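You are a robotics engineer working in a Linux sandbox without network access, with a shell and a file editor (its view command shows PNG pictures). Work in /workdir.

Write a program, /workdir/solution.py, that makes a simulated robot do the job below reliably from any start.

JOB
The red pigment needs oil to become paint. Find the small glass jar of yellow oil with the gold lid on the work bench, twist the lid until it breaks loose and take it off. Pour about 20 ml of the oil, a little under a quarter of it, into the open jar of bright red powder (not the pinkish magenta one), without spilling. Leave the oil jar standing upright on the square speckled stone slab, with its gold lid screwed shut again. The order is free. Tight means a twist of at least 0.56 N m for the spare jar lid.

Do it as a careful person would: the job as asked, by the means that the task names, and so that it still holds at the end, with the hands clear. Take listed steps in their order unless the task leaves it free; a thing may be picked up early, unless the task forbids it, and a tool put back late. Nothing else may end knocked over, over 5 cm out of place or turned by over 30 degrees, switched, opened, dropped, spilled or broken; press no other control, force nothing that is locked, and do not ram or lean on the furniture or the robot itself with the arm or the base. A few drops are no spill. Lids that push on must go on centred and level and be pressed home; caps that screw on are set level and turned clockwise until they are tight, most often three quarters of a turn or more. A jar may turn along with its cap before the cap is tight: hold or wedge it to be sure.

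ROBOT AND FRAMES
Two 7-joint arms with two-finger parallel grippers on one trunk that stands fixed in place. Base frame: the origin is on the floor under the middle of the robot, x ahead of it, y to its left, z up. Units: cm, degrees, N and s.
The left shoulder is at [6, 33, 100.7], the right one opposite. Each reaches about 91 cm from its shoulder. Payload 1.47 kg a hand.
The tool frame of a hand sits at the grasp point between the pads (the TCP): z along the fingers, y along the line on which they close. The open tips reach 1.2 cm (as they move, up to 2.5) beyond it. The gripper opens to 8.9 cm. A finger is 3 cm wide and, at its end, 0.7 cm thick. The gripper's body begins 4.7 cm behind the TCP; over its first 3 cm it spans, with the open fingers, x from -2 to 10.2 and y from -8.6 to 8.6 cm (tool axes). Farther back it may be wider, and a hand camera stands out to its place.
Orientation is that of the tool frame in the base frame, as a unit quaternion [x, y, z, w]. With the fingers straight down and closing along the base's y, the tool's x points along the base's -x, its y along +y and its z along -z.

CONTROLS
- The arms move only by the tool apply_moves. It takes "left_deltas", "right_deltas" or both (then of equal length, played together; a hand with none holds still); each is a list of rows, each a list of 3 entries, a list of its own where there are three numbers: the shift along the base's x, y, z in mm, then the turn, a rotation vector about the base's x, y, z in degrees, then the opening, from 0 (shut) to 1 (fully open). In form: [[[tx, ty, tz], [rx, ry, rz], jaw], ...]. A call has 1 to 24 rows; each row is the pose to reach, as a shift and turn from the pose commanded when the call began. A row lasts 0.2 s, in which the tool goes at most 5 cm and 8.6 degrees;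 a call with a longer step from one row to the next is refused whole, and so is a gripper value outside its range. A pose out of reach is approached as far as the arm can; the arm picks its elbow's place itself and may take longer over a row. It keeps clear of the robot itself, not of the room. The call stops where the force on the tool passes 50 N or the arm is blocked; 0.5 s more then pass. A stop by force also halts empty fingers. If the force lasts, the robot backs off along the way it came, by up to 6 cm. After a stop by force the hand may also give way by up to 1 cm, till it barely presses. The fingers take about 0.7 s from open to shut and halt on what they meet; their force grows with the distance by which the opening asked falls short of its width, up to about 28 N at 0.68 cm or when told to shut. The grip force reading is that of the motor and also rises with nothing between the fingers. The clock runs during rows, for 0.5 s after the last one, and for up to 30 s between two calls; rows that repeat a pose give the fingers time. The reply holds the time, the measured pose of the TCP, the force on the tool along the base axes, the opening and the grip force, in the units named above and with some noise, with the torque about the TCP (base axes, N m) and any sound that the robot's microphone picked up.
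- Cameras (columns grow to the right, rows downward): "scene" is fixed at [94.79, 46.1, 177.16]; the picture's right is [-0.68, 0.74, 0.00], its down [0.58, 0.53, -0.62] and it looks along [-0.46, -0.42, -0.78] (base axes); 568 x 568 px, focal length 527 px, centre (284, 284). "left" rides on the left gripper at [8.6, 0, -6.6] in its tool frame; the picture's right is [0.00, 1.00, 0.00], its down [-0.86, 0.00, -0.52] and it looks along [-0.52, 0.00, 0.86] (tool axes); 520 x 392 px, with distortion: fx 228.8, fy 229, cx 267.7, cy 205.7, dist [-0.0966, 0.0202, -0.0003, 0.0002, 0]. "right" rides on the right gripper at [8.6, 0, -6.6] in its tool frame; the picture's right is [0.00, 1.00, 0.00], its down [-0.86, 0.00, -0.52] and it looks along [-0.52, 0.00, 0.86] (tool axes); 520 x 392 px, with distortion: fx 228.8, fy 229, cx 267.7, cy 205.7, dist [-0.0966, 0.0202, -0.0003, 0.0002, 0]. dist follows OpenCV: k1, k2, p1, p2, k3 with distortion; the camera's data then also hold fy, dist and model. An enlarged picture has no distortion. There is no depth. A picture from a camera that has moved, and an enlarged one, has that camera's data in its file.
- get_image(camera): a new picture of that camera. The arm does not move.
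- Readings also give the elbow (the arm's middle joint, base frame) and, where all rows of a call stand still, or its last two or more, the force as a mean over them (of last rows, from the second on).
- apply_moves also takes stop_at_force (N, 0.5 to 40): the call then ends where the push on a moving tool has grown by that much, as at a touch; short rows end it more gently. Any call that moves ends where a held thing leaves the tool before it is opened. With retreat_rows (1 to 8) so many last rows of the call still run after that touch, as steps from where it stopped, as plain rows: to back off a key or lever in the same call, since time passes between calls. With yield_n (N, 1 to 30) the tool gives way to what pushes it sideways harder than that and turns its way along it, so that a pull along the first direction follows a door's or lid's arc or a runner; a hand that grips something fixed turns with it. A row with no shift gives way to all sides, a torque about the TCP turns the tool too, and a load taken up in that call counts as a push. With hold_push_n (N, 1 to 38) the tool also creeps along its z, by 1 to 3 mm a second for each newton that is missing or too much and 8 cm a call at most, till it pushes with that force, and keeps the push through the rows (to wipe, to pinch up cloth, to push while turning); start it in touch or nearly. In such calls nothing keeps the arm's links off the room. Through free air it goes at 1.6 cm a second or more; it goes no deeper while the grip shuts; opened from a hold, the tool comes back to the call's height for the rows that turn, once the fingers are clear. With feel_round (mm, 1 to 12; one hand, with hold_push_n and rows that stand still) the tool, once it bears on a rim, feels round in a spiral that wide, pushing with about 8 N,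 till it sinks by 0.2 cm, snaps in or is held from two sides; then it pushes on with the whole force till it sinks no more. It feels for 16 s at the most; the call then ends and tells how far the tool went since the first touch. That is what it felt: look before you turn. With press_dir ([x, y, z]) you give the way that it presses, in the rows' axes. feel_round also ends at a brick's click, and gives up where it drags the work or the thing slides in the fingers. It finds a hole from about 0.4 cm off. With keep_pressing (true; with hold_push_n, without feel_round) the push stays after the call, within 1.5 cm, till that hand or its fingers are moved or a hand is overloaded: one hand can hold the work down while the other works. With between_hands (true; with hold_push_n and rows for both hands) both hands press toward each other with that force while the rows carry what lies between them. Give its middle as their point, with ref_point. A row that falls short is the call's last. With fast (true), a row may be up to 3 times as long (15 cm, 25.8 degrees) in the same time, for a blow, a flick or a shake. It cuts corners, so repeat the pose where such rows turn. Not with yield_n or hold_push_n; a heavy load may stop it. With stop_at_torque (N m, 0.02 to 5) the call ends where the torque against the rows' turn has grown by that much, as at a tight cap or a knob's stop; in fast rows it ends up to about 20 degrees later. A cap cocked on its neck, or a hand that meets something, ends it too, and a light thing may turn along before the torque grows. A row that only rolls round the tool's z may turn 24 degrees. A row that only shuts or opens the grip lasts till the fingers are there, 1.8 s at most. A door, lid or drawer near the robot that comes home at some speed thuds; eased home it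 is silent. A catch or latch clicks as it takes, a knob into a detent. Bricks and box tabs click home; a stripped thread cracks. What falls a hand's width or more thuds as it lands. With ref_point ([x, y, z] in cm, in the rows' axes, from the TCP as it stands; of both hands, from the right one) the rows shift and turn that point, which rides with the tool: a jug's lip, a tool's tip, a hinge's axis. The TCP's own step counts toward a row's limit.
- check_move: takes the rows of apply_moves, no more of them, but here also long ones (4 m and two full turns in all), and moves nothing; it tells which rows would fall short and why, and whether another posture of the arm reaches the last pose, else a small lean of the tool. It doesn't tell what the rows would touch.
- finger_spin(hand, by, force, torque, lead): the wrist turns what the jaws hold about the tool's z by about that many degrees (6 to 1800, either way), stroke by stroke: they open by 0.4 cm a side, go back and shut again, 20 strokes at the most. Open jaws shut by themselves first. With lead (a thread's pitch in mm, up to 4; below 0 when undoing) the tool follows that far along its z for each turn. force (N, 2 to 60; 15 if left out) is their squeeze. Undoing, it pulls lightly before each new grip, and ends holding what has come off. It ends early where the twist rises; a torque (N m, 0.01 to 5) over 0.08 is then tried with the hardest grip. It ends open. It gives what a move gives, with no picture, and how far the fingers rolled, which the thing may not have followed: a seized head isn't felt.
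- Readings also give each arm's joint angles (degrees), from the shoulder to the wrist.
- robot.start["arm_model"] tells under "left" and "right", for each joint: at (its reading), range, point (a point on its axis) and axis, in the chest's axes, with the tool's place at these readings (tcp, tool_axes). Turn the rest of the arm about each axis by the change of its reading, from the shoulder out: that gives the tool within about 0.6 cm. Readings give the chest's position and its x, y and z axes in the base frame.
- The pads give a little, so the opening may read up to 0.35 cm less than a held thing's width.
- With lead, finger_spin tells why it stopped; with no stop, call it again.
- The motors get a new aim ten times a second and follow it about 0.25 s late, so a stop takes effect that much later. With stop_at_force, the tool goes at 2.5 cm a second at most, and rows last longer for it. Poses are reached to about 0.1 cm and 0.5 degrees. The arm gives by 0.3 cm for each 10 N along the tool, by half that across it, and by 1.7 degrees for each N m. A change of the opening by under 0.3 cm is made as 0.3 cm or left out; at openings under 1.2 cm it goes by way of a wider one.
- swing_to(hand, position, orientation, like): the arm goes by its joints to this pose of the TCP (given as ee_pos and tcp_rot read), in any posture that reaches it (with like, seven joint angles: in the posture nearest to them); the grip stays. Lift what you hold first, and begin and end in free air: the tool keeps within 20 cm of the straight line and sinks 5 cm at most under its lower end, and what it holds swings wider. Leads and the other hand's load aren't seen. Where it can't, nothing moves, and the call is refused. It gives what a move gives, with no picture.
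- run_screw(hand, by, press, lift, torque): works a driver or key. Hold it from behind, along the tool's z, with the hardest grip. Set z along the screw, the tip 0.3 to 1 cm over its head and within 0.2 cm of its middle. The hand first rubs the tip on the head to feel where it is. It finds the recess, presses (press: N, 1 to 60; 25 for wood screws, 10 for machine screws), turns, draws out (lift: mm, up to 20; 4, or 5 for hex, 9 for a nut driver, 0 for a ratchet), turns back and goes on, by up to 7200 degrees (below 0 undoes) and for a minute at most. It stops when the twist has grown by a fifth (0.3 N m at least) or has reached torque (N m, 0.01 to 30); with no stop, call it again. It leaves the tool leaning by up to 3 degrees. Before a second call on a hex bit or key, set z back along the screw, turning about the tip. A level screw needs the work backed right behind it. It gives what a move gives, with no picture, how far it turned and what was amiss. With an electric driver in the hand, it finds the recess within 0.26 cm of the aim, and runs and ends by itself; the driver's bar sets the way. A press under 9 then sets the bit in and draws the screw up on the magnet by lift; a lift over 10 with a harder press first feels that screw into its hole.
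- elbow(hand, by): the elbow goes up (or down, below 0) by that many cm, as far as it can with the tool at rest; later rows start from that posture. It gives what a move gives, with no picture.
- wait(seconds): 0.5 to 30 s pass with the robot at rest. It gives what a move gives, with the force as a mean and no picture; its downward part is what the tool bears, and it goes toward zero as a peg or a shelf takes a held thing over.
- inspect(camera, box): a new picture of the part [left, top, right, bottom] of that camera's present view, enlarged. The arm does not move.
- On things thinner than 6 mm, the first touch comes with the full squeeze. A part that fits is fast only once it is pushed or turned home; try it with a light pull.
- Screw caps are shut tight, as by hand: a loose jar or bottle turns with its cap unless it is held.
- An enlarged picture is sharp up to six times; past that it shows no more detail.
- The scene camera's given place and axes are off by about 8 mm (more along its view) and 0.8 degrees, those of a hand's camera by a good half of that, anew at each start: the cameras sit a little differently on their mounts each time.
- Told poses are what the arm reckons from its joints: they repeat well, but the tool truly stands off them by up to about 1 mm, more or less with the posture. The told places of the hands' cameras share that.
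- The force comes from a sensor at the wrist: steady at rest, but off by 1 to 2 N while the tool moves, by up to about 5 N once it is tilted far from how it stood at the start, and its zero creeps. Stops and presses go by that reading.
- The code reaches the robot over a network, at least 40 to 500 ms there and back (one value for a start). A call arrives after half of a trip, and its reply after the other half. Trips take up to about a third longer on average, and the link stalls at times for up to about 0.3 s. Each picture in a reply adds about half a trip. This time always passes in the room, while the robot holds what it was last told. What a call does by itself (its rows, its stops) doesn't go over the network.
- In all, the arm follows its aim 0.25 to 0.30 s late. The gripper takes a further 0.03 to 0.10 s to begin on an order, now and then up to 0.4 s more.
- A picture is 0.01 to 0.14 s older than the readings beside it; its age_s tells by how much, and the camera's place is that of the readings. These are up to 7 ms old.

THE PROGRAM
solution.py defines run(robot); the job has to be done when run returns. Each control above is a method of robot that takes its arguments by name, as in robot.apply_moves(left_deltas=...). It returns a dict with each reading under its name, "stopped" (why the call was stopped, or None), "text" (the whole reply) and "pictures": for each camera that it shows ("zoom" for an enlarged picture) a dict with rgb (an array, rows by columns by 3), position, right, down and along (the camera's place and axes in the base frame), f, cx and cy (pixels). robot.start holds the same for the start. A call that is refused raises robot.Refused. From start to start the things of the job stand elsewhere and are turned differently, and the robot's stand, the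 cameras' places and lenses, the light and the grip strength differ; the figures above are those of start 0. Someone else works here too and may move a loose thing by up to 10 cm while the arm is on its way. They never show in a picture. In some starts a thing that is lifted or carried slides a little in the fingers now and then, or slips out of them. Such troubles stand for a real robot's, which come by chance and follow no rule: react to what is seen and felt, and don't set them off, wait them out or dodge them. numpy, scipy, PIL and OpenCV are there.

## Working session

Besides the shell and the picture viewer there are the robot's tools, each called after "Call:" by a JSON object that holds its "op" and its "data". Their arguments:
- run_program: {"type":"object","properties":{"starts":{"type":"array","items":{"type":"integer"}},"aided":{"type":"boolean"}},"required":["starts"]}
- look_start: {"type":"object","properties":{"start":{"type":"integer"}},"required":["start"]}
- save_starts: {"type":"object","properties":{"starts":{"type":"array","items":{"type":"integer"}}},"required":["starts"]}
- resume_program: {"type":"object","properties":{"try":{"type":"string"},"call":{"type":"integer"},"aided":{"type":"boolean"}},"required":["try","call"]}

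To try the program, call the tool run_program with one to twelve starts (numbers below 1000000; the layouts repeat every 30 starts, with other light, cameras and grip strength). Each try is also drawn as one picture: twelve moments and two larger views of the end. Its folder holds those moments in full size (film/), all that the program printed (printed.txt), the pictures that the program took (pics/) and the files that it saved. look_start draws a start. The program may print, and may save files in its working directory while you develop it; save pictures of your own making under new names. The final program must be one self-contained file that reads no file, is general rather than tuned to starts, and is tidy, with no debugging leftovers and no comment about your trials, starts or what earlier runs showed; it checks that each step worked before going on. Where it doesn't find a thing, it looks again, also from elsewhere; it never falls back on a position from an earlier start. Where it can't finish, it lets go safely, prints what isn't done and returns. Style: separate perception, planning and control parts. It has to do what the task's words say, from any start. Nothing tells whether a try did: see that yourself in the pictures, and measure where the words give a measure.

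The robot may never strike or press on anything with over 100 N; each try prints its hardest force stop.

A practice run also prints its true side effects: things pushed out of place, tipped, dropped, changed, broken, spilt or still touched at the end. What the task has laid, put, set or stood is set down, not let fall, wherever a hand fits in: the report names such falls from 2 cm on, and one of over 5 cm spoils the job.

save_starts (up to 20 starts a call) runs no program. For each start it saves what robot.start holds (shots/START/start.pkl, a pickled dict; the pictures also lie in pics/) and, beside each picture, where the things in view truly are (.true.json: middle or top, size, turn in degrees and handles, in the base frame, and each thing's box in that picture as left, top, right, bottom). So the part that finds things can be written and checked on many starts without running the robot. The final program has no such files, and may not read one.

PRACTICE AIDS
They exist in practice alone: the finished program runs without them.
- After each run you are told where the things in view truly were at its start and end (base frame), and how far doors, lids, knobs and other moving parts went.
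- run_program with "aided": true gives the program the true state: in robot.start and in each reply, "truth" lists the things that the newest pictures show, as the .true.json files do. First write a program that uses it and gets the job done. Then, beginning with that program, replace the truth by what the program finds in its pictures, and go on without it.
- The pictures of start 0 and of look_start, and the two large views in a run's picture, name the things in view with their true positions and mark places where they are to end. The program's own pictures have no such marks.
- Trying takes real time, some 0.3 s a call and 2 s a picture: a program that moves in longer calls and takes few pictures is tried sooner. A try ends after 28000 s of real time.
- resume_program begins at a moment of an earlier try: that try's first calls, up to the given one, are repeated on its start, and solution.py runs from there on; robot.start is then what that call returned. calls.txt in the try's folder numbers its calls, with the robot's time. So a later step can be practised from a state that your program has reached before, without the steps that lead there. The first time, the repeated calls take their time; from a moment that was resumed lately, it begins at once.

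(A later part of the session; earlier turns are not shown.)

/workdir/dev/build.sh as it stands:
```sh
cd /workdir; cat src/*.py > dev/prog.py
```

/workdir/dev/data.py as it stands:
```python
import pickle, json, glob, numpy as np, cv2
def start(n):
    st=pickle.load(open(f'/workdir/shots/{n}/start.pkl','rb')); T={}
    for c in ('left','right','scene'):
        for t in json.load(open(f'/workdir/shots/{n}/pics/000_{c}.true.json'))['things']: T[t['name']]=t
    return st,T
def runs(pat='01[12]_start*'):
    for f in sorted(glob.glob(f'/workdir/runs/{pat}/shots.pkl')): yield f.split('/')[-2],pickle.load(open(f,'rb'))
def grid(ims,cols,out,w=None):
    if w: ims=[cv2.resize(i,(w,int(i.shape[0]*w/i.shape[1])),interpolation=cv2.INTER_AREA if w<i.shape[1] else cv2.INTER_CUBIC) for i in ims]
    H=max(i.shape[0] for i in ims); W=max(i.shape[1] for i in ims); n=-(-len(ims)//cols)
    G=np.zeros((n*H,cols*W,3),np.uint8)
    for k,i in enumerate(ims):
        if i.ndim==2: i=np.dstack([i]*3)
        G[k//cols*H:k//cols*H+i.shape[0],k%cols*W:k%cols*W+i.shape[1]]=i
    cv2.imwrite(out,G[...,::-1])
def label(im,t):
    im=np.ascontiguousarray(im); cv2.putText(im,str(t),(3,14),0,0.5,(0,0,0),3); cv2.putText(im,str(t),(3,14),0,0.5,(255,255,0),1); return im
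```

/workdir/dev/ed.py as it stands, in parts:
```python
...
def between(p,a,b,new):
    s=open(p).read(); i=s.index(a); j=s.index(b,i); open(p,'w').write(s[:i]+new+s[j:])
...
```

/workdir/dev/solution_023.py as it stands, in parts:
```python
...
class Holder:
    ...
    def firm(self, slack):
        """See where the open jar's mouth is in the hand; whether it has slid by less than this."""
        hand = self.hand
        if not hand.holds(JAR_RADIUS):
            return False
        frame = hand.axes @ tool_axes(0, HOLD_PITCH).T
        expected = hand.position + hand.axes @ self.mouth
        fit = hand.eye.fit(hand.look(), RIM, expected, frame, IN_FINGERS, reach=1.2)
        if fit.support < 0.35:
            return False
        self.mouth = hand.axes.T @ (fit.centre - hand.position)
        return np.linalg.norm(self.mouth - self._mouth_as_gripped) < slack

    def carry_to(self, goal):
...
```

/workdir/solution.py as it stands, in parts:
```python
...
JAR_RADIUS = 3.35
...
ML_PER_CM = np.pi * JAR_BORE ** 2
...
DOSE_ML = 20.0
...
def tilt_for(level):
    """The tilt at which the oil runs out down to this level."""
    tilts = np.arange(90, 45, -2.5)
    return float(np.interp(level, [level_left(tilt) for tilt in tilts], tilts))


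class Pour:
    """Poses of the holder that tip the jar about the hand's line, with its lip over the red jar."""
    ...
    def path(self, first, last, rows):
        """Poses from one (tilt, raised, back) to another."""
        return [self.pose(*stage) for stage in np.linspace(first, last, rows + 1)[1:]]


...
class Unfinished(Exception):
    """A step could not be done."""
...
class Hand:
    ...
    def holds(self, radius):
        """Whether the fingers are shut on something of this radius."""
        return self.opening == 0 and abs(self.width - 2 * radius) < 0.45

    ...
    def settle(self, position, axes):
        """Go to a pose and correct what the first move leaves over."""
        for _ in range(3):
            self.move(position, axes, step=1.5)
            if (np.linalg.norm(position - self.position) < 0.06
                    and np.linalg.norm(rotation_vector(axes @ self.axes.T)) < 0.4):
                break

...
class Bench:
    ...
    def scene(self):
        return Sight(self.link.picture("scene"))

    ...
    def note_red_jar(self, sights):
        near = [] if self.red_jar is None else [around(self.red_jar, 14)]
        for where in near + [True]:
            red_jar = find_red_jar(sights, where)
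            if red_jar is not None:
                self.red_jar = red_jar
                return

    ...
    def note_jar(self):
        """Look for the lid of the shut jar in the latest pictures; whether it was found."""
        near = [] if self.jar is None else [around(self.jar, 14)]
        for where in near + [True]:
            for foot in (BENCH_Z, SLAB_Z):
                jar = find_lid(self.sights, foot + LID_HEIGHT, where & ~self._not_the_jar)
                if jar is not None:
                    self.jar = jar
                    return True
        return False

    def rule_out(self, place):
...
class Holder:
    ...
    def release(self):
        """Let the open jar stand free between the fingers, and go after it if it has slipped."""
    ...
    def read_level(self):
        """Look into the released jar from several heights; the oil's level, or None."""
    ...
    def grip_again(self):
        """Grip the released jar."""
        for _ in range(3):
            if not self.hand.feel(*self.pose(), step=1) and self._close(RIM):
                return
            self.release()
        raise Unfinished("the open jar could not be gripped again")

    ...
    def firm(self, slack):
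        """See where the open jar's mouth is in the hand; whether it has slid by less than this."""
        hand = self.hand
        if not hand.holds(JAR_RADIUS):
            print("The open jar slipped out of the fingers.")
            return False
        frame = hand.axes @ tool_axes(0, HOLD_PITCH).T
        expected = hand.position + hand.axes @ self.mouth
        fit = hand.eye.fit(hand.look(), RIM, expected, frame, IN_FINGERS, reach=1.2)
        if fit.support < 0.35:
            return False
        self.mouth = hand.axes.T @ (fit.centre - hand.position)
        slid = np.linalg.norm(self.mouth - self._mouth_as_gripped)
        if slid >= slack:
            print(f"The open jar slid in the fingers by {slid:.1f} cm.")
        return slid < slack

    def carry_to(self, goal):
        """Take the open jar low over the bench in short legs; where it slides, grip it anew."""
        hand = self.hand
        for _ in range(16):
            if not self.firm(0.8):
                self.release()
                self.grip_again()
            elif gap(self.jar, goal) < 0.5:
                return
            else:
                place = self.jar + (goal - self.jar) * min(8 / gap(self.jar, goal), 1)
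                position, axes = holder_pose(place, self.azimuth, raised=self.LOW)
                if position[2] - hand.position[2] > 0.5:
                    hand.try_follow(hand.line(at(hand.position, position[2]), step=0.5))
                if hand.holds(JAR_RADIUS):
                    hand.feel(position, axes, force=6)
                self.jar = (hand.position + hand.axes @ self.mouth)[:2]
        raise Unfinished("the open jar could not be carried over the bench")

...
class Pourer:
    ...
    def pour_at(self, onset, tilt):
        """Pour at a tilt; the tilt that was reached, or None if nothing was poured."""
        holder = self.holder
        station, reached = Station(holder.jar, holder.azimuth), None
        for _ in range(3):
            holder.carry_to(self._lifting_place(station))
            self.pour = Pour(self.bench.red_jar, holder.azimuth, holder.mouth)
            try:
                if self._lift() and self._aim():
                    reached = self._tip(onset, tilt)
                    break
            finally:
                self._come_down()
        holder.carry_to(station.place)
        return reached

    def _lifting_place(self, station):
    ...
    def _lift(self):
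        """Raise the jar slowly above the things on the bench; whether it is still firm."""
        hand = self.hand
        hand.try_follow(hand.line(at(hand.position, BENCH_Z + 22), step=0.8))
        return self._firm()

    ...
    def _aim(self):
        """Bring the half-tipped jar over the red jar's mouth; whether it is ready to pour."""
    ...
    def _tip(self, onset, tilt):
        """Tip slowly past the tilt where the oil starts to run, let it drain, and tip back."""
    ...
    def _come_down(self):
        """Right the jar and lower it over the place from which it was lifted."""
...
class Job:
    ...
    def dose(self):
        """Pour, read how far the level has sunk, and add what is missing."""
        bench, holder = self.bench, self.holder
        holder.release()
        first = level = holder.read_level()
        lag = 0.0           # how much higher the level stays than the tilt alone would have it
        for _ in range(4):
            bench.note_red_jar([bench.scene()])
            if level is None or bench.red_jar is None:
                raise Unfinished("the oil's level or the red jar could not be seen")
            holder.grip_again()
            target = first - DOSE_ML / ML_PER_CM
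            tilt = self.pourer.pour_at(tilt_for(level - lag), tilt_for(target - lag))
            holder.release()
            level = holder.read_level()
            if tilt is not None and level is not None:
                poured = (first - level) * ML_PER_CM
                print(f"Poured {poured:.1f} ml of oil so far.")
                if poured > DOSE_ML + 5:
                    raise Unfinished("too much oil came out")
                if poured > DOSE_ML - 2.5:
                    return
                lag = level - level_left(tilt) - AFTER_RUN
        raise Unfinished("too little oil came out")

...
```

View /workdir/dev/o.png

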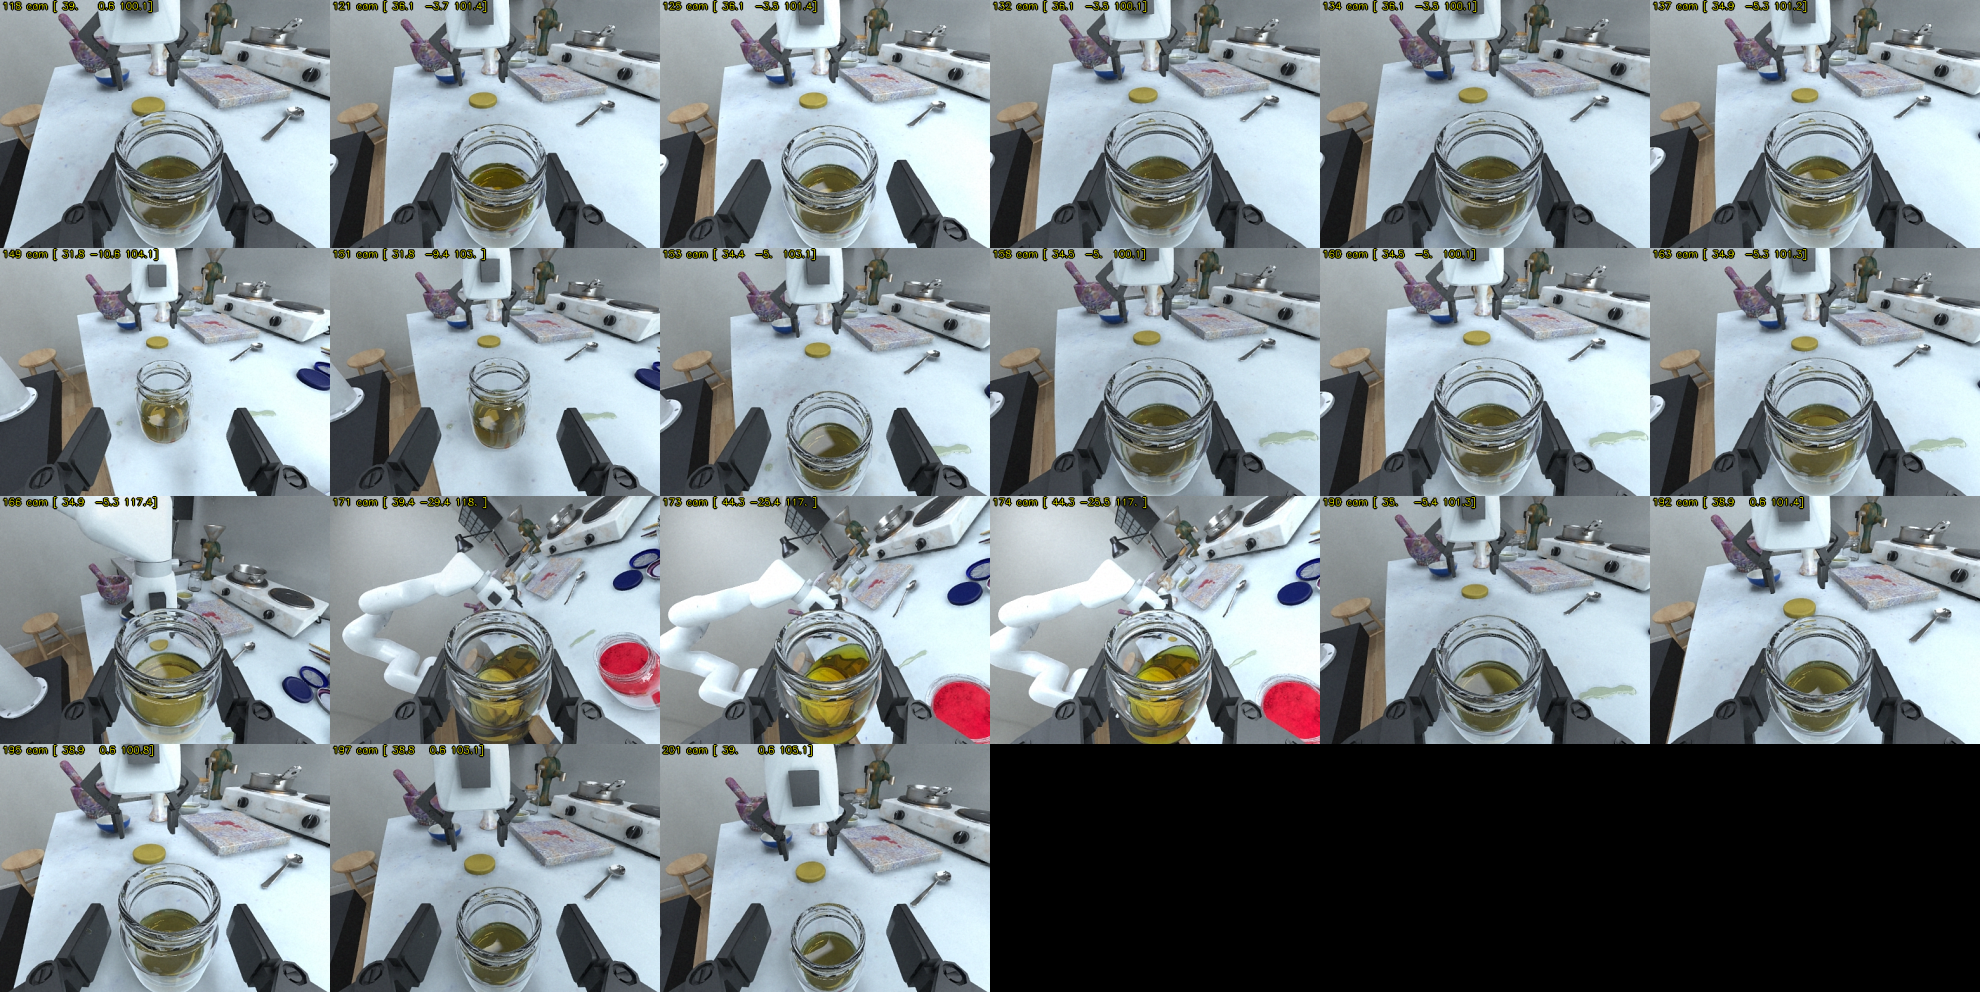

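```bash
cd /workdir && cp solution.py dev/solution_024.py && cat > /tmp/e.py <<'E'
import sys; sys.path.insert(0,'/workdir/dev'); from ed import *
sub(F,'''            print("The open jar slipped out of the fingers.")
            return False
''','''            return False
''')
sub(F,'''        slid = np.linalg.norm(self.mouth - self._mouth_as_gripped)
        if slid >= slack:
            print(f"The open jar slid in the fingers by {slid:.1f} cm.")
        return slid < slack
''','''        return np.linalg.norm(self.mouth - self._mouth_as_gripped) < slack
''')
sub(F,'''            if not self.firm(0.8):
''','''            if not self.firm(0.8):
                mishap = "slid in" if hand.holds(JAR_RADIUS) else "slipped out of"
                print(f"The open jar {mishap} the fingers.")
''')
between(F,'''        for _ in range(3):
            holder.carry_to(self._lifting_place(station))''','''        holder.carry_to(station.place)
''','''        holder.carry_to(self._lifting_place(station))
        self.pour = Pour(self.bench.red_jar, holder.azimuth, holder.mouth)
        try:
            if self._lift() and self._aim():
                reached = self._tip(onset, tilt)
        finally:
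            self._come_down()
''')
between(F,'''        first = level = holder.read_level()
''','''                print(f"Poured''','''        level, poured = holder.read_level(), 0.0
        lag = 0.0           # how much higher the level stays than the tilt alone would have it
        for _ in range(6):
            bench.note_red_jar([bench.scene()])
            if level is None or bench.red_jar is None:
                raise Unfinished("the oil's level or the red jar could not be seen")
            holder.grip_again()
            target = level - (DOSE_ML - poured) / ML_PER_CM
            tilt = self.pourer.pour_at(tilt_for(level - lag), tilt_for(target - lag))
            holder.release()
            before, level = level, holder.read_level()
            if tilt is not None and level is not None:
                poured += (before - level) * ML_PER_CM
''')
E
python /tmp/e.py; sh dev/build.sh; cat src/*.py > solution.py; awk 'length>100{print FILENAME":"FNR": "length": "$0}' solution.py; python -c "import solution; print('ok')"; diff dev/solution_024.py solution.py
```

```text
ok
1281d1280
<             print("The open jar slipped out of the fingers.")
1289,1292c1288
<         slid = np.linalg.norm(self.mouth - self._mouth_as_gripped)
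<         if slid >= slack:
<             print(f"The open jar slid in the fingers by {slid:.1f} cm.")
<         return slid < slack
---
>         return np.linalg.norm(self.mouth - self._mouth_as_gripped) < slack
1298a1295,1296
>                 mishap = "slid in" if hand.holds(JAR_RADIUS) else "slipped out of"
>                 print(f"The open jar {mishap} the fingers.")
1335,1343c1333,1339
<         for _ in range(3):
<             holder.carry_to(self._lifting_place(station))
<             self.pour = Pour(self.bench.red_jar, holder.azimuth, holder.mouth)
<             try:
<                 if self._lift() and self._aim():
<                     reached = self._tip(onset, tilt)
<                     break
<             finally:
<                 self._come_down()
---
>         holder.carry_to(self._lifting_place(station))
>         self.pour = Pour(self.bench.red_jar, holder.azimuth, holder.mouth)
>         try:
>             if self._lift() and self._aim():
>                 reached = self._tip(onset, tilt)
>         finally:
>             self._come_down()
1718c1714
<         first = level = holder.read_level()
---
>         level, poured = holder.read_level(), 0.0
1720c1716
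<         for _ in range(4):
---
>         for _ in range(6):
1725c1721
<             target = first - DOSE_ML / ML_PER_CM
---
>             target = level - (DOSE_ML - poured) / ML_PER_CM
1728c1724
<             level = holder.read_level()
---
>             before, level = level, holder.read_level()
1730c1726
<                 poured = (first - level) * ML_PER_CM
---
>                 poured += (before - level) * ML_PER_CM
```

Call:
{"op": "run_program", "data": {"starts": [129,132,133,134,135,136,137,138,139,140,141,143]}}

```text
start 129: the program ran to its end; ended at 351 s after 263 calls; force stops 0; side effects: none; picture: runs/025_start129/film.png
truly, at the start (base frame, cm): spare jar middle [32.6, -28.0, 90.3], turned -20.0 degrees; red pigment jar middle [46.0, -19.7, 91.7], turned 167.0 degrees; granite grinding slab middle [70.2, 24.2, 87.0], turned 78.0 degrees; spare jar lid middle [32.6, -28.0, 94.3], turned -20.0 degrees
truly, at the end (base frame, cm): spare jar middle [70.0, 24.2, 92.3], turned 48.0 degrees; red pigment jar middle [46.0, -19.7, 91.7], turned 167.0 degrees; granite grinding slab middle [70.2, 24.2, 87.0], turned 78.0 degrees; spare jar lid middle [70.0, 24.2, 96.3], turned 118.0 degrees; left hot plate heat dial middle [84.9, 32.5, 90.3], turned to 210.0 degrees (shut 210.0, open 0.0); right hot plate heat dial middle [84.9, 12.5, 90.3], turned to 210.0 degrees (shut 210.0, open 0.0); porcelain muller middle [58.5, 41.0, 91.1], turned -90.0 degrees; dish of linseed oil middle [69.5, 41.5, 87.5], turned -90.0 degrees; pigment spoon middle [65.0, 7.5, 86.7], turned 5.0 degrees; water bath pan middle [92.7, 28.0, 97.6], turned -140.0 degrees; open empty jar middle [80.5, 48.0, 90.3], turned -90.0 degrees; hot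 plate middle [97.5, 22.5, 90.2], turned -90.0 degrees; weighing dish middle [45.0, 39.0, 87.5], turned -90.0 degrees; navy jar lid middle [68.4, -6.9, 86.5], turned -90.0 degrees; mug of ochre chips middle [68.0, 60.0, 90.0], turned 110.0 degrees; blue-stained jar lid middle [75.5, -7.6, 86.5], turned 90.0 degrees
truly, parts that move: right hot plate heat dial turns from 210 (shut) to 0 (open) degrees: 210 at the start, 210 to 210 on the way, 210 at the end; left hot plate heat dial turns from 210 (shut) to 0 (open) degrees: 210 at the start, 210 to 210 on the way, 210 at the end
The shut jar slid in the fingers.
Poured 21.5 ml of oil so far.
The lid slipped out of the fingers.
The lid slipped out of the fingers.
The shut jar slid in the fingers.
All steps are done.

start 132: the program ran to its end; ended at 284 s after 203 calls; force stops 0; side effects: none; picture: runs/025_start132/film.png
truly, at the start (base frame, cm): spare jar middle [52.6, -14.3, 90.3], turned -157.0 degrees; red pigment jar middle [50.1, -34.3, 91.7], turned -128.0 degrees; granite grinding slab middle [78.3, 22.0, 87.0], turned 85.0 degrees; spare jar lid middle [52.6, -14.3, 94.3], turned -157.0 degrees
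truly, at the end (base frame, cm): spare jar middle [75.1, 21.8, 92.3], turned -111.0 degrees; red pigment jar middle [50.1, -34.3, 91.7], turned -128.0 degrees; granite grinding slab middle [78.3, 22.0, 87.0], turned 85.0 degrees; spare jar lid middle [75.1, 21.8, 96.3], turned -47.0 degrees; porcelain muller middle [63.5, 41.0, 91.1], turned -90.0 degrees; pigment spoon middle [70.0, 7.5, 86.7], turned 5.0 degrees; left hot plate heat dial middle [89.9, 32.5, 90.3], turned to 210.0 degrees (shut 210.0, open 0.0); dish of linseed oil middle [74.5, 41.5, 87.5], turned -90.0 degrees; right hot plate heat dial middle [89.9, 12.5, 90.3], turned to 210.0 degrees (shut 210.0, open 0.0); weighing dish middle [50.0, 39.0, 87.5], turned -90.0 degrees; water bath pan middle [97.7, 28.0, 97.6], turned -140.0 degrees; open empty jar middle [85.5, 48.0, 90.3], turned -90.0 degrees; navy jar lid middle [73.4, -6.9, 86.5], turned -90.0 degrees; hot plate middle [102.5, 22.5, 90.2], turned -90.0 degrees; blue-stained jar lid middle [80.5, -7.6, 86.5], turned 90.0 degrees; mug of ochre chips middle [73.0, 60.0, 90.0], turned 110.0 degrees
truly, parts that move: right hot plate heat dial turns from 210 (shut) to 0 (open) degrees: 210 at the start, 210 to 210 on the way, 210 at the end; left hot plate heat dial turns from 210 (shut) to 0 (open) degrees: 210 at the start, 210 to 210 on the way, 210 at the end
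Poured 20.3 ml of oil so far.
All steps are done.

start 133: the program ran to its end; ended at 296 s after 210 calls; force stops 0; side effects: none; picture: runs/025_start133/film.png
truly, at the start (base frame, cm): spare jar middle [55.4, -38.4, 90.3], turned 132.0 degrees; red pigment jar middle [73.2, -23.3, 91.7], turned -90.0 degrees; granite grinding slab middle [70.0, 26.2, 87.0], turned -91.0 degrees; spare jar lid middle [55.4, -38.4, 94.3], turned 132.0 degrees
truly, at the end (base frame, cm): spare jar middle [70.5, 26.2, 92.3], turned -150.0 degrees; red pigment jar middle [73.2, -23.3, 91.7], turned -90.0 degrees; granite grinding slab middle [70.0, 26.2, 87.0], turned -91.0 degrees; spare jar lid middle [70.5, 26.2, 96.3], turned -85.0 degrees; pigment spoon middle [70.0, 12.5, 86.7], turned 5.0 degrees; porcelain muller middle [63.5, 46.0, 91.1], turned -90.0 degrees; right hot plate heat dial middle [89.9, 17.5, 90.3], turned to 210.0 degrees (shut 210.0, open 0.0); left hot plate heat dial middle [89.9, 37.5, 90.3], turned to 210.0 degrees (shut 210.0, open 0.0); dish of linseed oil middle [74.5, 46.5, 87.5], turned -90.0 degrees; water bath pan middle [97.7, 33.0, 97.6], turned -140.0 degrees; weighing dish middle [50.0, 44.0, 87.5], turned -90.0 degrees; navy jar lid middle [73.4, -1.9, 86.5], turned -90.0 degrees; open empty jar middle [85.5, 53.0, 90.3], turned -90.0 degrees; hot plate middle [102.5, 27.5, 90.2], turned -90.0 degrees; blue-stained jar lid middle [80.5, -2.6, 86.5], turned 90.0 degrees; violet-stained jar lid middle [77.1, -8.2, 86.5], turned 90.0 degrees
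truly, parts that move: right hot plate heat dial turns from 210 (shut) to 0 (open) degrees: 210 at the start, 210 to 210 on the way, 210 at the end; left hot plate heat dial turns from 210 (shut) to 0 (open) degrees: 210 at the start, 210 to 210 on the way, 210 at the end
Poured 18.9 ml of oil so far.
All steps are done.

start 134: the program ran to its end; ended at 379 s after 240 calls; force stops 0; side effects: none; picture: runs/025_start134/film.png
truly, at the start (base frame, cm): spare jar middle [48.0, -28.0, 90.3], turned 130.0 degrees; red pigment jar middle [73.2, -23.3, 91.7], turned -90.0 degrees; granite grinding slab middle [65.9, 28.1, 87.0], turned -1.0 degrees; spare jar lid middle [48.0, -28.0, 94.3], turned 130.0 degrees
truly, at the end (base frame, cm): spare jar middle [66.2, 27.8, 92.3], turned -160.0 degrees; red pigment jar middle [73.2, -23.3, 91.7], turned -90.0 degrees; granite grinding slab middle [65.9, 28.1, 87.0], turned -2.0 degrees; spare jar lid middle [66.2, 27.8, 96.3], turned -102.0 degrees; porcelain muller middle [63.5, 46.0, 91.1], turned -90.0 degrees; pigment spoon middle [70.0, 12.5, 86.7], turned 5.0 degrees; dish of linseed oil middle [74.5, 46.5, 87.5], turned -90.0 degrees; left hot plate heat dial middle [89.8, 37.5, 90.3], turned to 210.0 degrees (shut 210.0, open 0.0); right hot plate heat dial middle [89.8, 17.5, 90.3], turned to 210.0 degrees (shut 210.0, open 0.0); weighing dish middle [50.0, 44.0, 87.5], turned -90.0 degrees; open empty jar middle [85.5, 53.0, 90.3], turned -90.0 degrees; navy jar lid middle [73.4, -1.9, 86.5], turned -90.0 degrees; blue-stained jar lid middle [80.5, -2.6, 86.5], turned 90.0 degrees; hot plate middle [102.5, 27.5, 90.2], turned -90.0 degrees; mug of ochre chips middle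 [73.0, 65.0, 90.0], turned 110.0 degrees; mortar middle [48.6, 61.0, 90.5], turned -60.0 degrees
truly, parts that move: right hot plate heat dial turns from 210 (shut) to 0 (open) degrees: 210 at the start, 210 to 210 on the way, 210 at the end; left hot plate heat dial turns from 210 (shut) to 0 (open) degrees: 210 at the start, 210 to 210 on the way, 210 at the end
Poured 19.8 ml of oil so far.
The shut jar slid in the fingers.
All steps are done.

start 135: the program ran to its end; ended at 324 s after 219 calls; force stops 0; side effects: none; picture: runs/025_start135/film.png
truly, at the start (base frame, cm): spare jar middle [38.0, -19.7, 90.3], turned 63.0 degrees; red pigment jar middle [73.2, -23.3, 91.7], turned -90.0 degrees; granite grinding slab middle [71.5, 28.5, 87.0], turned -87.0 degrees; spare jar lid middle [38.0, -19.7, 94.3], turned 63.0 degrees
truly, at the end (base frame, cm): spare jar middle [73.0, 29.6, 92.3], turned 114.0 degrees; red pigment jar middle [73.2, -23.3, 91.7], turned -90.0 degrees; granite grinding slab middle [71.5, 28.5, 87.0], turned -87.0 degrees; spare jar lid middle [73.0, 29.6, 96.3], turned 171.0 degrees; porcelain muller middle [63.5, 46.0, 91.1], turned -90.0 degrees; dish of linseed oil middle [74.5, 46.5, 87.5], turned -90.0 degrees; left hot plate heat dial middle [89.9, 37.5, 90.3], turned to 210.0 degrees (shut 210.0, open 0.0); pigment spoon middle [70.0, 12.5, 86.7], turned 5.0 degrees; right hot plate heat dial middle [89.9, 17.5, 90.3], turned to 210.0 degrees (shut 210.0, open 0.0); weighing dish middle [50.0, 44.0, 87.5], turned -90.0 degrees; water bath pan middle [97.7, 33.0, 97.6], turned -140.0 degrees; open empty jar middle [85.5, 53.0, 90.3], turned -90.0 degrees; hot plate middle [102.5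, 27.5, 90.2], turned -90.0 degrees; navy jar lid middle [73.4, -1.9, 86.5], turned -90.0 degrees; mug of ochre chips middle [73.0, 65.0, 90.0], turned 110.0 degrees; blue-stained jar lid middle [80.5, -2.6, 86.5], turned 90.0 degrees
truly, parts that move: right hot plate heat dial turns from 210 (shut) to 0 (open) degrees: 210 at the start, 210 to 210 on the way, 210 at the end; left hot plate heat dial turns from 210 (shut) to 0 (open) degrees: 210 at the start, 210 to 210 on the way, 210 at the end
Poured 23.1 ml of oil so far.
All steps are done.

start 136: the program ran to its end; ended at 262 s after 197 calls; force stops 0; side effects: none; picture: runs/025_start136/film.png
truly, at the start (base frame, cm): spare jar middle [41.0, -6.9, 90.3], turned 57.0 degrees; red pigment jar middle [68.2, -18.3, 91.7], turned -90.0 degrees; granite grinding slab middle [66.5, 33.5, 87.0], turned -87.0 degrees; spare jar lid middle [41.0, -6.9, 94.3], turned 57.0 degrees; pigment spoon middle [65.0, 17.5, 86.7], turned 5.0 degrees
truly, at the end (base frame, cm): spare jar middle [64.3, 35.6, 92.3], turned 107.0 degrees; red pigment jar middle [68.2, -18.3, 91.7], turned -90.0 degrees; granite grinding slab middle [66.5, 33.5, 87.0], turned -87.0 degrees; spare jar lid middle [64.3, 35.6, 96.3], turned 172.0 degrees; porcelain muller middle [58.5, 51.0, 91.1], turned -90.0 degrees; dish of linseed oil middle [69.5, 51.5, 87.5], turned -90.0 degrees; left hot plate heat dial middle [84.9, 42.5, 90.3], turned to 210.0 degrees (shut 210.0, open 0.0); pigment spoon middle [65.0, 17.5, 86.7], turned 5.0 degrees; right hot plate heat dial middle [84.9, 22.5, 90.3], turned to 210.0 degrees (shut 210.0, open 0.0); weighing dish middle [45.0, 49.0, 87.5], turned -90.0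 degrees; water bath pan middle [92.7, 38.0, 97.6], turned -140.0 degrees; open empty jar middle [80.5, 58.0, 90.3], turned -90.0 degrees; hot plate middle [97.5, 32.5, 90.2], turned -90.0 degrees; mug of ochre chips middle [68.0, 70.0, 90.0], turned 110.0 degrees; navy jar lid middle [68.4, 3.1, 86.5], turned -90.0 degrees; white tissue middle [64.7, -32.4, 86.1], its own corners [[61.8, -25.0, 86.1], [57.7, -36.2, 86.0], [67.5, -39.8, 86.0], [71.6, -28.6, 86.2]], 100% lying open
truly, parts that move: right hot plate heat dial turns from 210 (shut) to 0 (open) degrees: 210 at the start, 210 to 210 on the way, 210 at the end; left hot plate heat dial turns from 210 (shut) to 0 (open) degrees: 210 at the start, 210 to 210 on the way, 210 at the end
Poured 18.9 ml of oil so far.
All steps are done.

start 137: the program ran to its end; ended at 278 s after 221 calls; force stops 0; side effects: none; picture: runs/025_start137/film.png
truly, at the start (base frame, cm): spare jar middle [39.2, -31.9, 90.3], turned 14.0 degrees; red pigment jar middle [73.2, -23.3, 91.7], turned -90.0 degrees; granite grinding slab middle [71.5, 28.5, 87.0], turned -87.0 degrees; spare jar lid middle [39.2, -31.9, 94.3], turned 14.0 degrees; navy jar lid middle [73.4, -1.9, 86.5], turned -90.0 degrees; pigment spoon middle [70.0, 12.5, 86.7], turned 5.0 degrees; red-stained jar lid middle [69.7, -13.8, 86.5], turned 90.0 degrees; violet pigment jar middle [77.0, -15.8, 91.7], turned -90.0 degrees; violet-stained jar lid middle [77.1, -8.2, 86.5], turned 90.0 degrees; blue-stained jar lid middle [80.5, -2.6, 86.5], turned 90.0 degrees; blue pigment jar middle [84.2, -7.8, 90.3], turned -90.0 degrees
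truly, at the end (base frame, cm): spare jar middle [72.9, 27.0, 92.3], turned 85.0 degrees; red pigment jar middle [73.2, -23.3, 91.7], turned -90.0 degrees; granite grinding slab middle [71.5, 28.5, 87.0], turned -87.0 degrees; spare jar lid middle [72.9, 27.0, 96.3], turned 132.0 degrees; pigment spoon middle [70.0, 12.5, 86.7], turned 5.0 degrees; porcelain muller middle [63.5, 46.0, 91.1], turned -90.0 degrees; right hot plate heat dial middle [89.9, 17.5, 90.3], turned to 210.0 degrees (shut 210.0, open 0.0); left hot plate heat dial middle [89.9, 37.5, 90.3], turned to 210.0 degrees (shut 210.0, open 0.0); dish of linseed oil middle [74.5, 46.5, 87.5], turned -90.0 degrees; water bath pan middle [97.7, 33.0, 97.6], turned -140.0 degrees; weighing dish middle [50.0, 44.0, 87.5], turned -90.0 degrees; open empty jar middle [85.5, 53.0, 90.3], turned -90.0 degrees; navy jar lid middle [73.4, -1.9, 86.5], turned -90.0 degrees; hot plate middle [102.5, 27.5, 90.2], turned -90.0 degrees; blue-stained jar lid middle [80.5, -2.6, 86.5], turned 90.0 degrees; mug of ochre chips middle [73.0, 65.0, 90.0], turned 110.0 degrees
truly, parts that move: right hot plate heat dial turns from 210 (shut) to 0 (open) degrees: 210 at the start, 210 to 210 on the way, 210 at the end; left hot plate heat dial turns from 210 (shut) to 0 (open) degrees: 210 at the start, 210 to 210 on the way, 210 at the end
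The open jar slid in the fingers.
Poured 18.8 ml of oil so far.
All steps are done.

start 138: the program ran to its end; ended at 261 s after 187 calls; force stops 0; side effects: none; picture: runs/025_start138/film.png
truly, at the start (base frame, cm): spare jar middle [44.8, -2.6, 90.3], turned -22.0 degrees; red pigment jar middle [68.2, -28.3, 91.7], turned -90.0 degrees; granite grinding slab middle [66.5, 23.5, 87.0], turned -87.0 degrees; spare jar lid middle [44.8, -2.6, 94.3], turned -22.0 degrees
truly, at the end (base frame, cm): spare jar middle [66.3, 22.2, 92.3], turned -10.0 degrees; red pigment jar middle [68.2, -28.3, 91.7], turned -90.0 degrees; granite grinding slab middle [66.5, 23.5, 87.0], turned -87.0 degrees; spare jar lid middle [66.3, 22.2, 96.3], turned 59.0 degrees; pigment spoon middle [65.0, 7.5, 86.7], turned 5.0 degrees; porcelain muller middle [58.5, 41.0, 91.1], turned -90.0 degrees; right hot plate heat dial middle [84.9, 12.5, 90.3], turned to 210.0 degrees (shut 210.0, open 0.0); left hot plate heat dial middle [84.9, 32.5, 90.3], turned to 210.0 degrees (shut 210.0, open 0.0); dish of linseed oil middle [69.5, 41.5, 87.5], turned -90.0 degrees; water bath pan middle [92.7, 28.0, 97.6], turned -140.0 degrees; weighing dish middle [45.0, 39.0, 87.5], turned -90.0 degrees; open empty jar middle [80.5, 48.0, 90.3], turned -90.0 degrees; hot plate middle [97.5, 22.5, 90.2], turned -90.0 degrees; navy jar lid middle [68.4, -6.9, 86.5], turned -90.0 degrees; blue-stained jar lid middle [75.5, -7.6, 86.5], turned 90.0 degrees; dried dye root middle [75.6, -33.3, 95.1], turned -115.0 degrees
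truly, parts that move: right hot plate heat dial turns from 210 (shut) to 0 (open) degrees: 210 at the start, 210 to 210 on the way, 210 at the end; left hot plate heat dial turns from 210 (shut) to 0 (open) degrees: 210 at the start, 210 to 210 on the way, 210 at the end
Poured 20.3 ml of oil so far.
All steps are done.

start 139: the program ran to its end; ended at 262 s after 209 calls; force stops 0; side effects: none; picture: runs/025_start139/film.png
truly, at the start (base frame, cm): spare jar middle [49.6, -16.1, 90.3], turned -42.0 degrees; red pigment jar middle [73.2, -23.3, 91.7], turned -90.0 degrees; granite grinding slab middle [63.4, 26.5, 87.0], turned -2.0 degrees; spare jar lid middle [49.6, -16.1, 94.3], turned -42.0 degrees
truly, at the end (base frame, cm): spare jar middle [64.6, 26.1, 92.3], turned -4.0 degrees; red pigment jar middle [73.2, -23.3, 91.7], turned -90.0 degrees; granite grinding slab middle [63.4, 26.5, 87.0], turned -2.0 degrees; spare jar lid middle [64.6, 26.1, 96.3], turned 64.0 degrees; pigment spoon middle [70.0, 12.5, 86.7], turned 5.0 degrees; porcelain muller middle [63.5, 46.0, 91.1], turned -90.0 degrees; dish of linseed oil middle [74.5, 46.5, 87.5], turned -90.0 degrees; weighing dish middle [50.0, 44.0, 87.5], turned -90.0 degrees; right hot plate heat dial middle [89.8, 17.5, 90.3], turned to 210.0 degrees (shut 210.0, open 0.0); left hot plate heat dial middle [89.8, 37.5, 90.3], turned to 210.0 degrees (shut 210.0, open 0.0); navy jar lid middle [73.4, -1.9, 86.5], turned -90.0 degrees; open empty jar middle [85.5, 53.0, 90.3], turned -90.0 degrees; blue-stained jar lid middle [80.5, -2.6, 86.5], turned 90.0 degrees; hot plate middle [102.5, 27.5, 90.2], turned -90.0 degrees; mortar middle [48.6, 61.0, 90.5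], turned -60.0 degrees; violet-stained jar lid middle [77.1, -8.2, 86.5], turned 90.0 degrees
truly, parts that move: right hot plate heat dial turns from 210 (shut) to 0 (open) degrees: 210 at the start, 210 to 210 on the way, 210 at the end; left hot plate heat dial turns from 210 (shut) to 0 (open) degrees: 210 at the start, 210 to 210 on the way, 210 at the end
Poured 18.6 ml of oil so far.
All steps are done.

start 140: the program ran to its end; ended at 391 s after 244 calls; force stops 0; side effects: none; picture: runs/025_start140/film.png
truly, at the start (base frame, cm): spare jar middle [37.5, -26.3, 90.3], turned 153.0 degrees; red pigment jar middle [68.2, -28.3, 91.7], turned -90.0 degrees; granite grinding slab middle [60.1, 21.6, 87.0], turned -178.0 degrees; spare jar lid middle [37.5, -26.3, 94.3], turned 153.0 degrees
truly, at the end (base frame, cm): spare jar middle [60.7, 21.1, 92.3], turned -145.0 degrees; red pigment jar middle [68.2, -28.3, 91.7], turned -90.0 degrees; granite grinding slab middle [60.1, 21.6, 87.0], turned -178.0 degrees; spare jar lid middle [60.7, 21.1, 96.3], turned -82.0 degrees; pigment spoon middle [65.0, 7.5, 86.7], turned 5.0 degrees; porcelain muller middle [58.5, 41.0, 91.1], turned -90.0 degrees; dish of linseed oil middle [69.5, 41.5, 87.5], turned -90.0 degrees; right hot plate heat dial middle [84.9, 12.5, 90.3], turned to 210.0 degrees (shut 210.0, open 0.0); left hot plate heat dial middle [84.9, 32.5, 90.3], turned to 210.0 degrees (shut 210.0, open 0.0); weighing dish middle [45.0, 39.0, 87.5], turned -90.0 degrees; navy jar lid middle [68.4, -6.9, 86.5], turned -90.0 degrees; water bath pan middle [92.7, 28.0, 97.6], turned -140.0 degrees; open empty jar middle [80.5, 48.0, 90.3], turned -90.0 degrees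; blue-stained jar lid middle [75.5, -7.6, 86.5], turned 90.0 degrees; hot plate middle [97.5, 22.5, 90.2], turned -90.0 degrees; lilac tissue middle [64.9, -40.3, 86.0], its own corners [[62.7, -32.6, 86.0], [57.6, -43.5, 86.0], [67.1, -47.9, 86.0], [72.2, -37.1, 86.0]], 100% lying open
truly, parts that move: right hot plate heat dial turns from 210 (shut) to 0 (open) degrees: 210 at the start, 210 to 210 on the way, 210 at the end; left hot plate heat dial turns from 210 (shut) to 0 (open) degrees: 210 at the start, 210 to 210 on the way, 210 at the end
The shut jar slid in the fingers.
The open jar slid in the fingers.
Poured 19.2 ml of oil so far.
All steps are done.

start 141: the program ran to its end; ended at 340 s after 222 calls; force stops 0; side effects: none; picture: runs/025_start141/film.png
truly, at the start (base frame, cm): spare jar middle [51.4, -31.2, 90.3], turned -34.0 degrees; red pigment jar middle [73.2, -18.3, 91.7], turned -90.0 degrees; granite grinding slab middle [69.0, 33.7, 87.0], turned -173.0 degrees; spare jar lid middle [51.4, -31.2, 94.3], turned -34.0 degrees; navy jar lid middle [73.4, 3.1, 86.5], turned -90.0 degrees; red-stained jar lid middle [69.7, -8.7, 86.5], turned 90.0 degrees; violet pigment jar middle [77.0, -10.8, 91.7], turned -90.0 degrees; pigment spoon middle [70.0, 17.5, 86.7], turned 5.0 degrees; violet-stained jar lid middle [77.1, -3.2, 86.5], turned 90.0 degrees; blue-stained jar lid middle [80.5, 2.4, 86.5], turned 90.0 degrees; blue pigment jar middle [84.2, -2.8, 90.3], turned -90.0 degrees
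truly, at the end (base frame, cm): spare jar middle [68.4, 29.9, 92.3], turned 38.0 degrees; red pigment jar middle [73.2, -18.3, 91.7], turned -90.0 degrees; granite grinding slab middle [69.0, 33.7, 87.0], turned -173.0 degrees; spare jar lid middle [68.4, 29.9, 96.3], turned 94.0 degrees; pigment spoon middle [70.0, 17.5, 86.7], turned 5.0 degrees; porcelain muller middle [63.5, 51.0, 91.1], turned -90.0 degrees; right hot plate heat dial middle [89.8, 22.5, 90.3], turned to 210.0 degrees (shut 210.0, open 0.0); left hot plate heat dial middle [89.8, 42.5, 90.3], turned to 210.0 degrees (shut 210.0, open 0.0); dish of linseed oil middle [74.5, 51.5, 87.5], turned -90.0 degrees; weighing dish middle [50.0, 49.0, 87.5], turned -90.0 degrees; navy jar lid middle [73.4, 3.1, 86.5], turned -90.0 degrees; water bath pan middle [97.7, 38.1, 97.6], turned -140.0 degrees; blue-stained jar lid middle [80.5, 2.4, 86.5], turned 90.0 degrees; open empty jar middle [85.5, 58.0, 90.3], turned -90.0 degrees; hot plate middle [102.5, 32.5, 90.2], turned -90.0 degrees; violet-stained jar lid middle [77.1, -3.2, 86.5], turned 90.0 degrees
truly, parts that move: right hot plate heat dial turns from 210 (shut) to 0 (open) degrees: 210 at the start, 210 to 210 on the way, 210 at the end; left hot plate heat dial turns from 210 (shut) to 0 (open) degrees: 210 at the start, 210 to 210 on the way, 210 at the end
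Poured 18.2 ml of oil so far.
All steps are done.

start 143: the program ran to its end; ended at 272 s after 203 calls; force stops 0; side effects: none; picture: runs/025_start143/film.png
truly, at the start (base frame, cm): spare jar middle [43.5, -9.6, 90.3], turned -117.0 degrees; red pigment jar middle [46.9, -25.9, 91.7], turned 64.0 degrees; granite grinding slab middle [69.7, 29.6, 87.0], turned 93.0 degrees; spare jar lid middle [43.5, -9.6, 94.3], turned -117.0 degrees
truly, at the end (base frame, cm): spare jar middle [70.1, 26.6, 92.3], turned -73.0 degrees; red pigment jar middle [46.9, -25.9, 91.7], turned 64.0 degrees; granite grinding slab middle [69.7, 29.6, 87.0], turned 93.0 degrees; spare jar lid middle [70.1, 26.6, 96.3], turned -13.0 degrees; right hot plate heat dial middle [84.9, 17.5, 90.3], turned to 210.0 degrees (shut 210.0, open 0.0); left hot plate heat dial middle [84.9, 37.5, 90.3], turned to 210.0 degrees (shut 210.0, open 0.0); pigment spoon middle [65.0, 12.5, 86.7], turned 5.0 degrees; porcelain muller middle [58.5, 46.0, 91.1], turned -90.0 degrees; water bath pan middle [92.7, 33.0, 97.6], turned -140.0 degrees; dish of linseed oil middle [69.5, 46.5, 87.5], turned -90.0 degrees; hot plate middle [97.5, 27.5, 90.2], turned -90.0 degrees; open empty jar middle [80.5, 53.0, 90.3], turned -90.0 degrees; navy jar lid middle [68.4, -1.9, 86.5], turned -90.0 degrees; weighing dish middle [45.0, 44.0, 87.5], turned -90.0 degrees; blue-stained jar lid middle [75.5, -2.6, 86.5], turned 90.0 degrees; blue pigment jar middle [79.2, -7.8, 90.3], turned -90.0 degrees
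truly, parts that move: right hot plate heat dial turns from 210 (shut) to 0 (open) degrees: 210 at the start, 210 to 210 on the way, 210 at the end; left hot plate heat dial turns from 210 (shut) to 0 (open) degrees: 210 at the start, 210 to 210 on the way, 210 at the end
Poured 20.0 ml of oil so far.
All steps are done.
```

```bash
cd /workdir; ls; ls -d */025_* 025_* 2>/dev/null; cat dev/vv2.py; cat src/*.py | diff - solution.py && echo same; wc -l solution.py
```

```text
dev
pics
runs
shots
solution.py
src
start0
runs/025_start129
runs/025_start132
runs/025_start133
runs/025_start134
runs/025_start135
runs/025_start136
runs/025_start137
runs/025_start138
runs/025_start139
runs/025_start140
runs/025_start141
runs/025_start143
import sys; sys.path.insert(0,'/workdir/dev')
from data import *
d=sys.argv[1]; lo,hi=int(sys.argv[2]),int(sys.argv[3])
rd=lambda f: cv2.imread(f)[...,::-1]
ims=[]
for f in sorted(glob.glob(f'/workdir/runs/{d}/pics/*_right.png')):
    n=int(f.split('/')[-1][:3])
    if lo<=n<=hi:
        j=json.load(open(f[:-3]+'json')); ims.append(label(rd(f).copy(),f"{n} cam {np.round(j['position'],1)}"))
print(len(ims)); grid(ims[:30],6,'/workdir/dev/o.png',w=330)
same
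1761 solution.py
```

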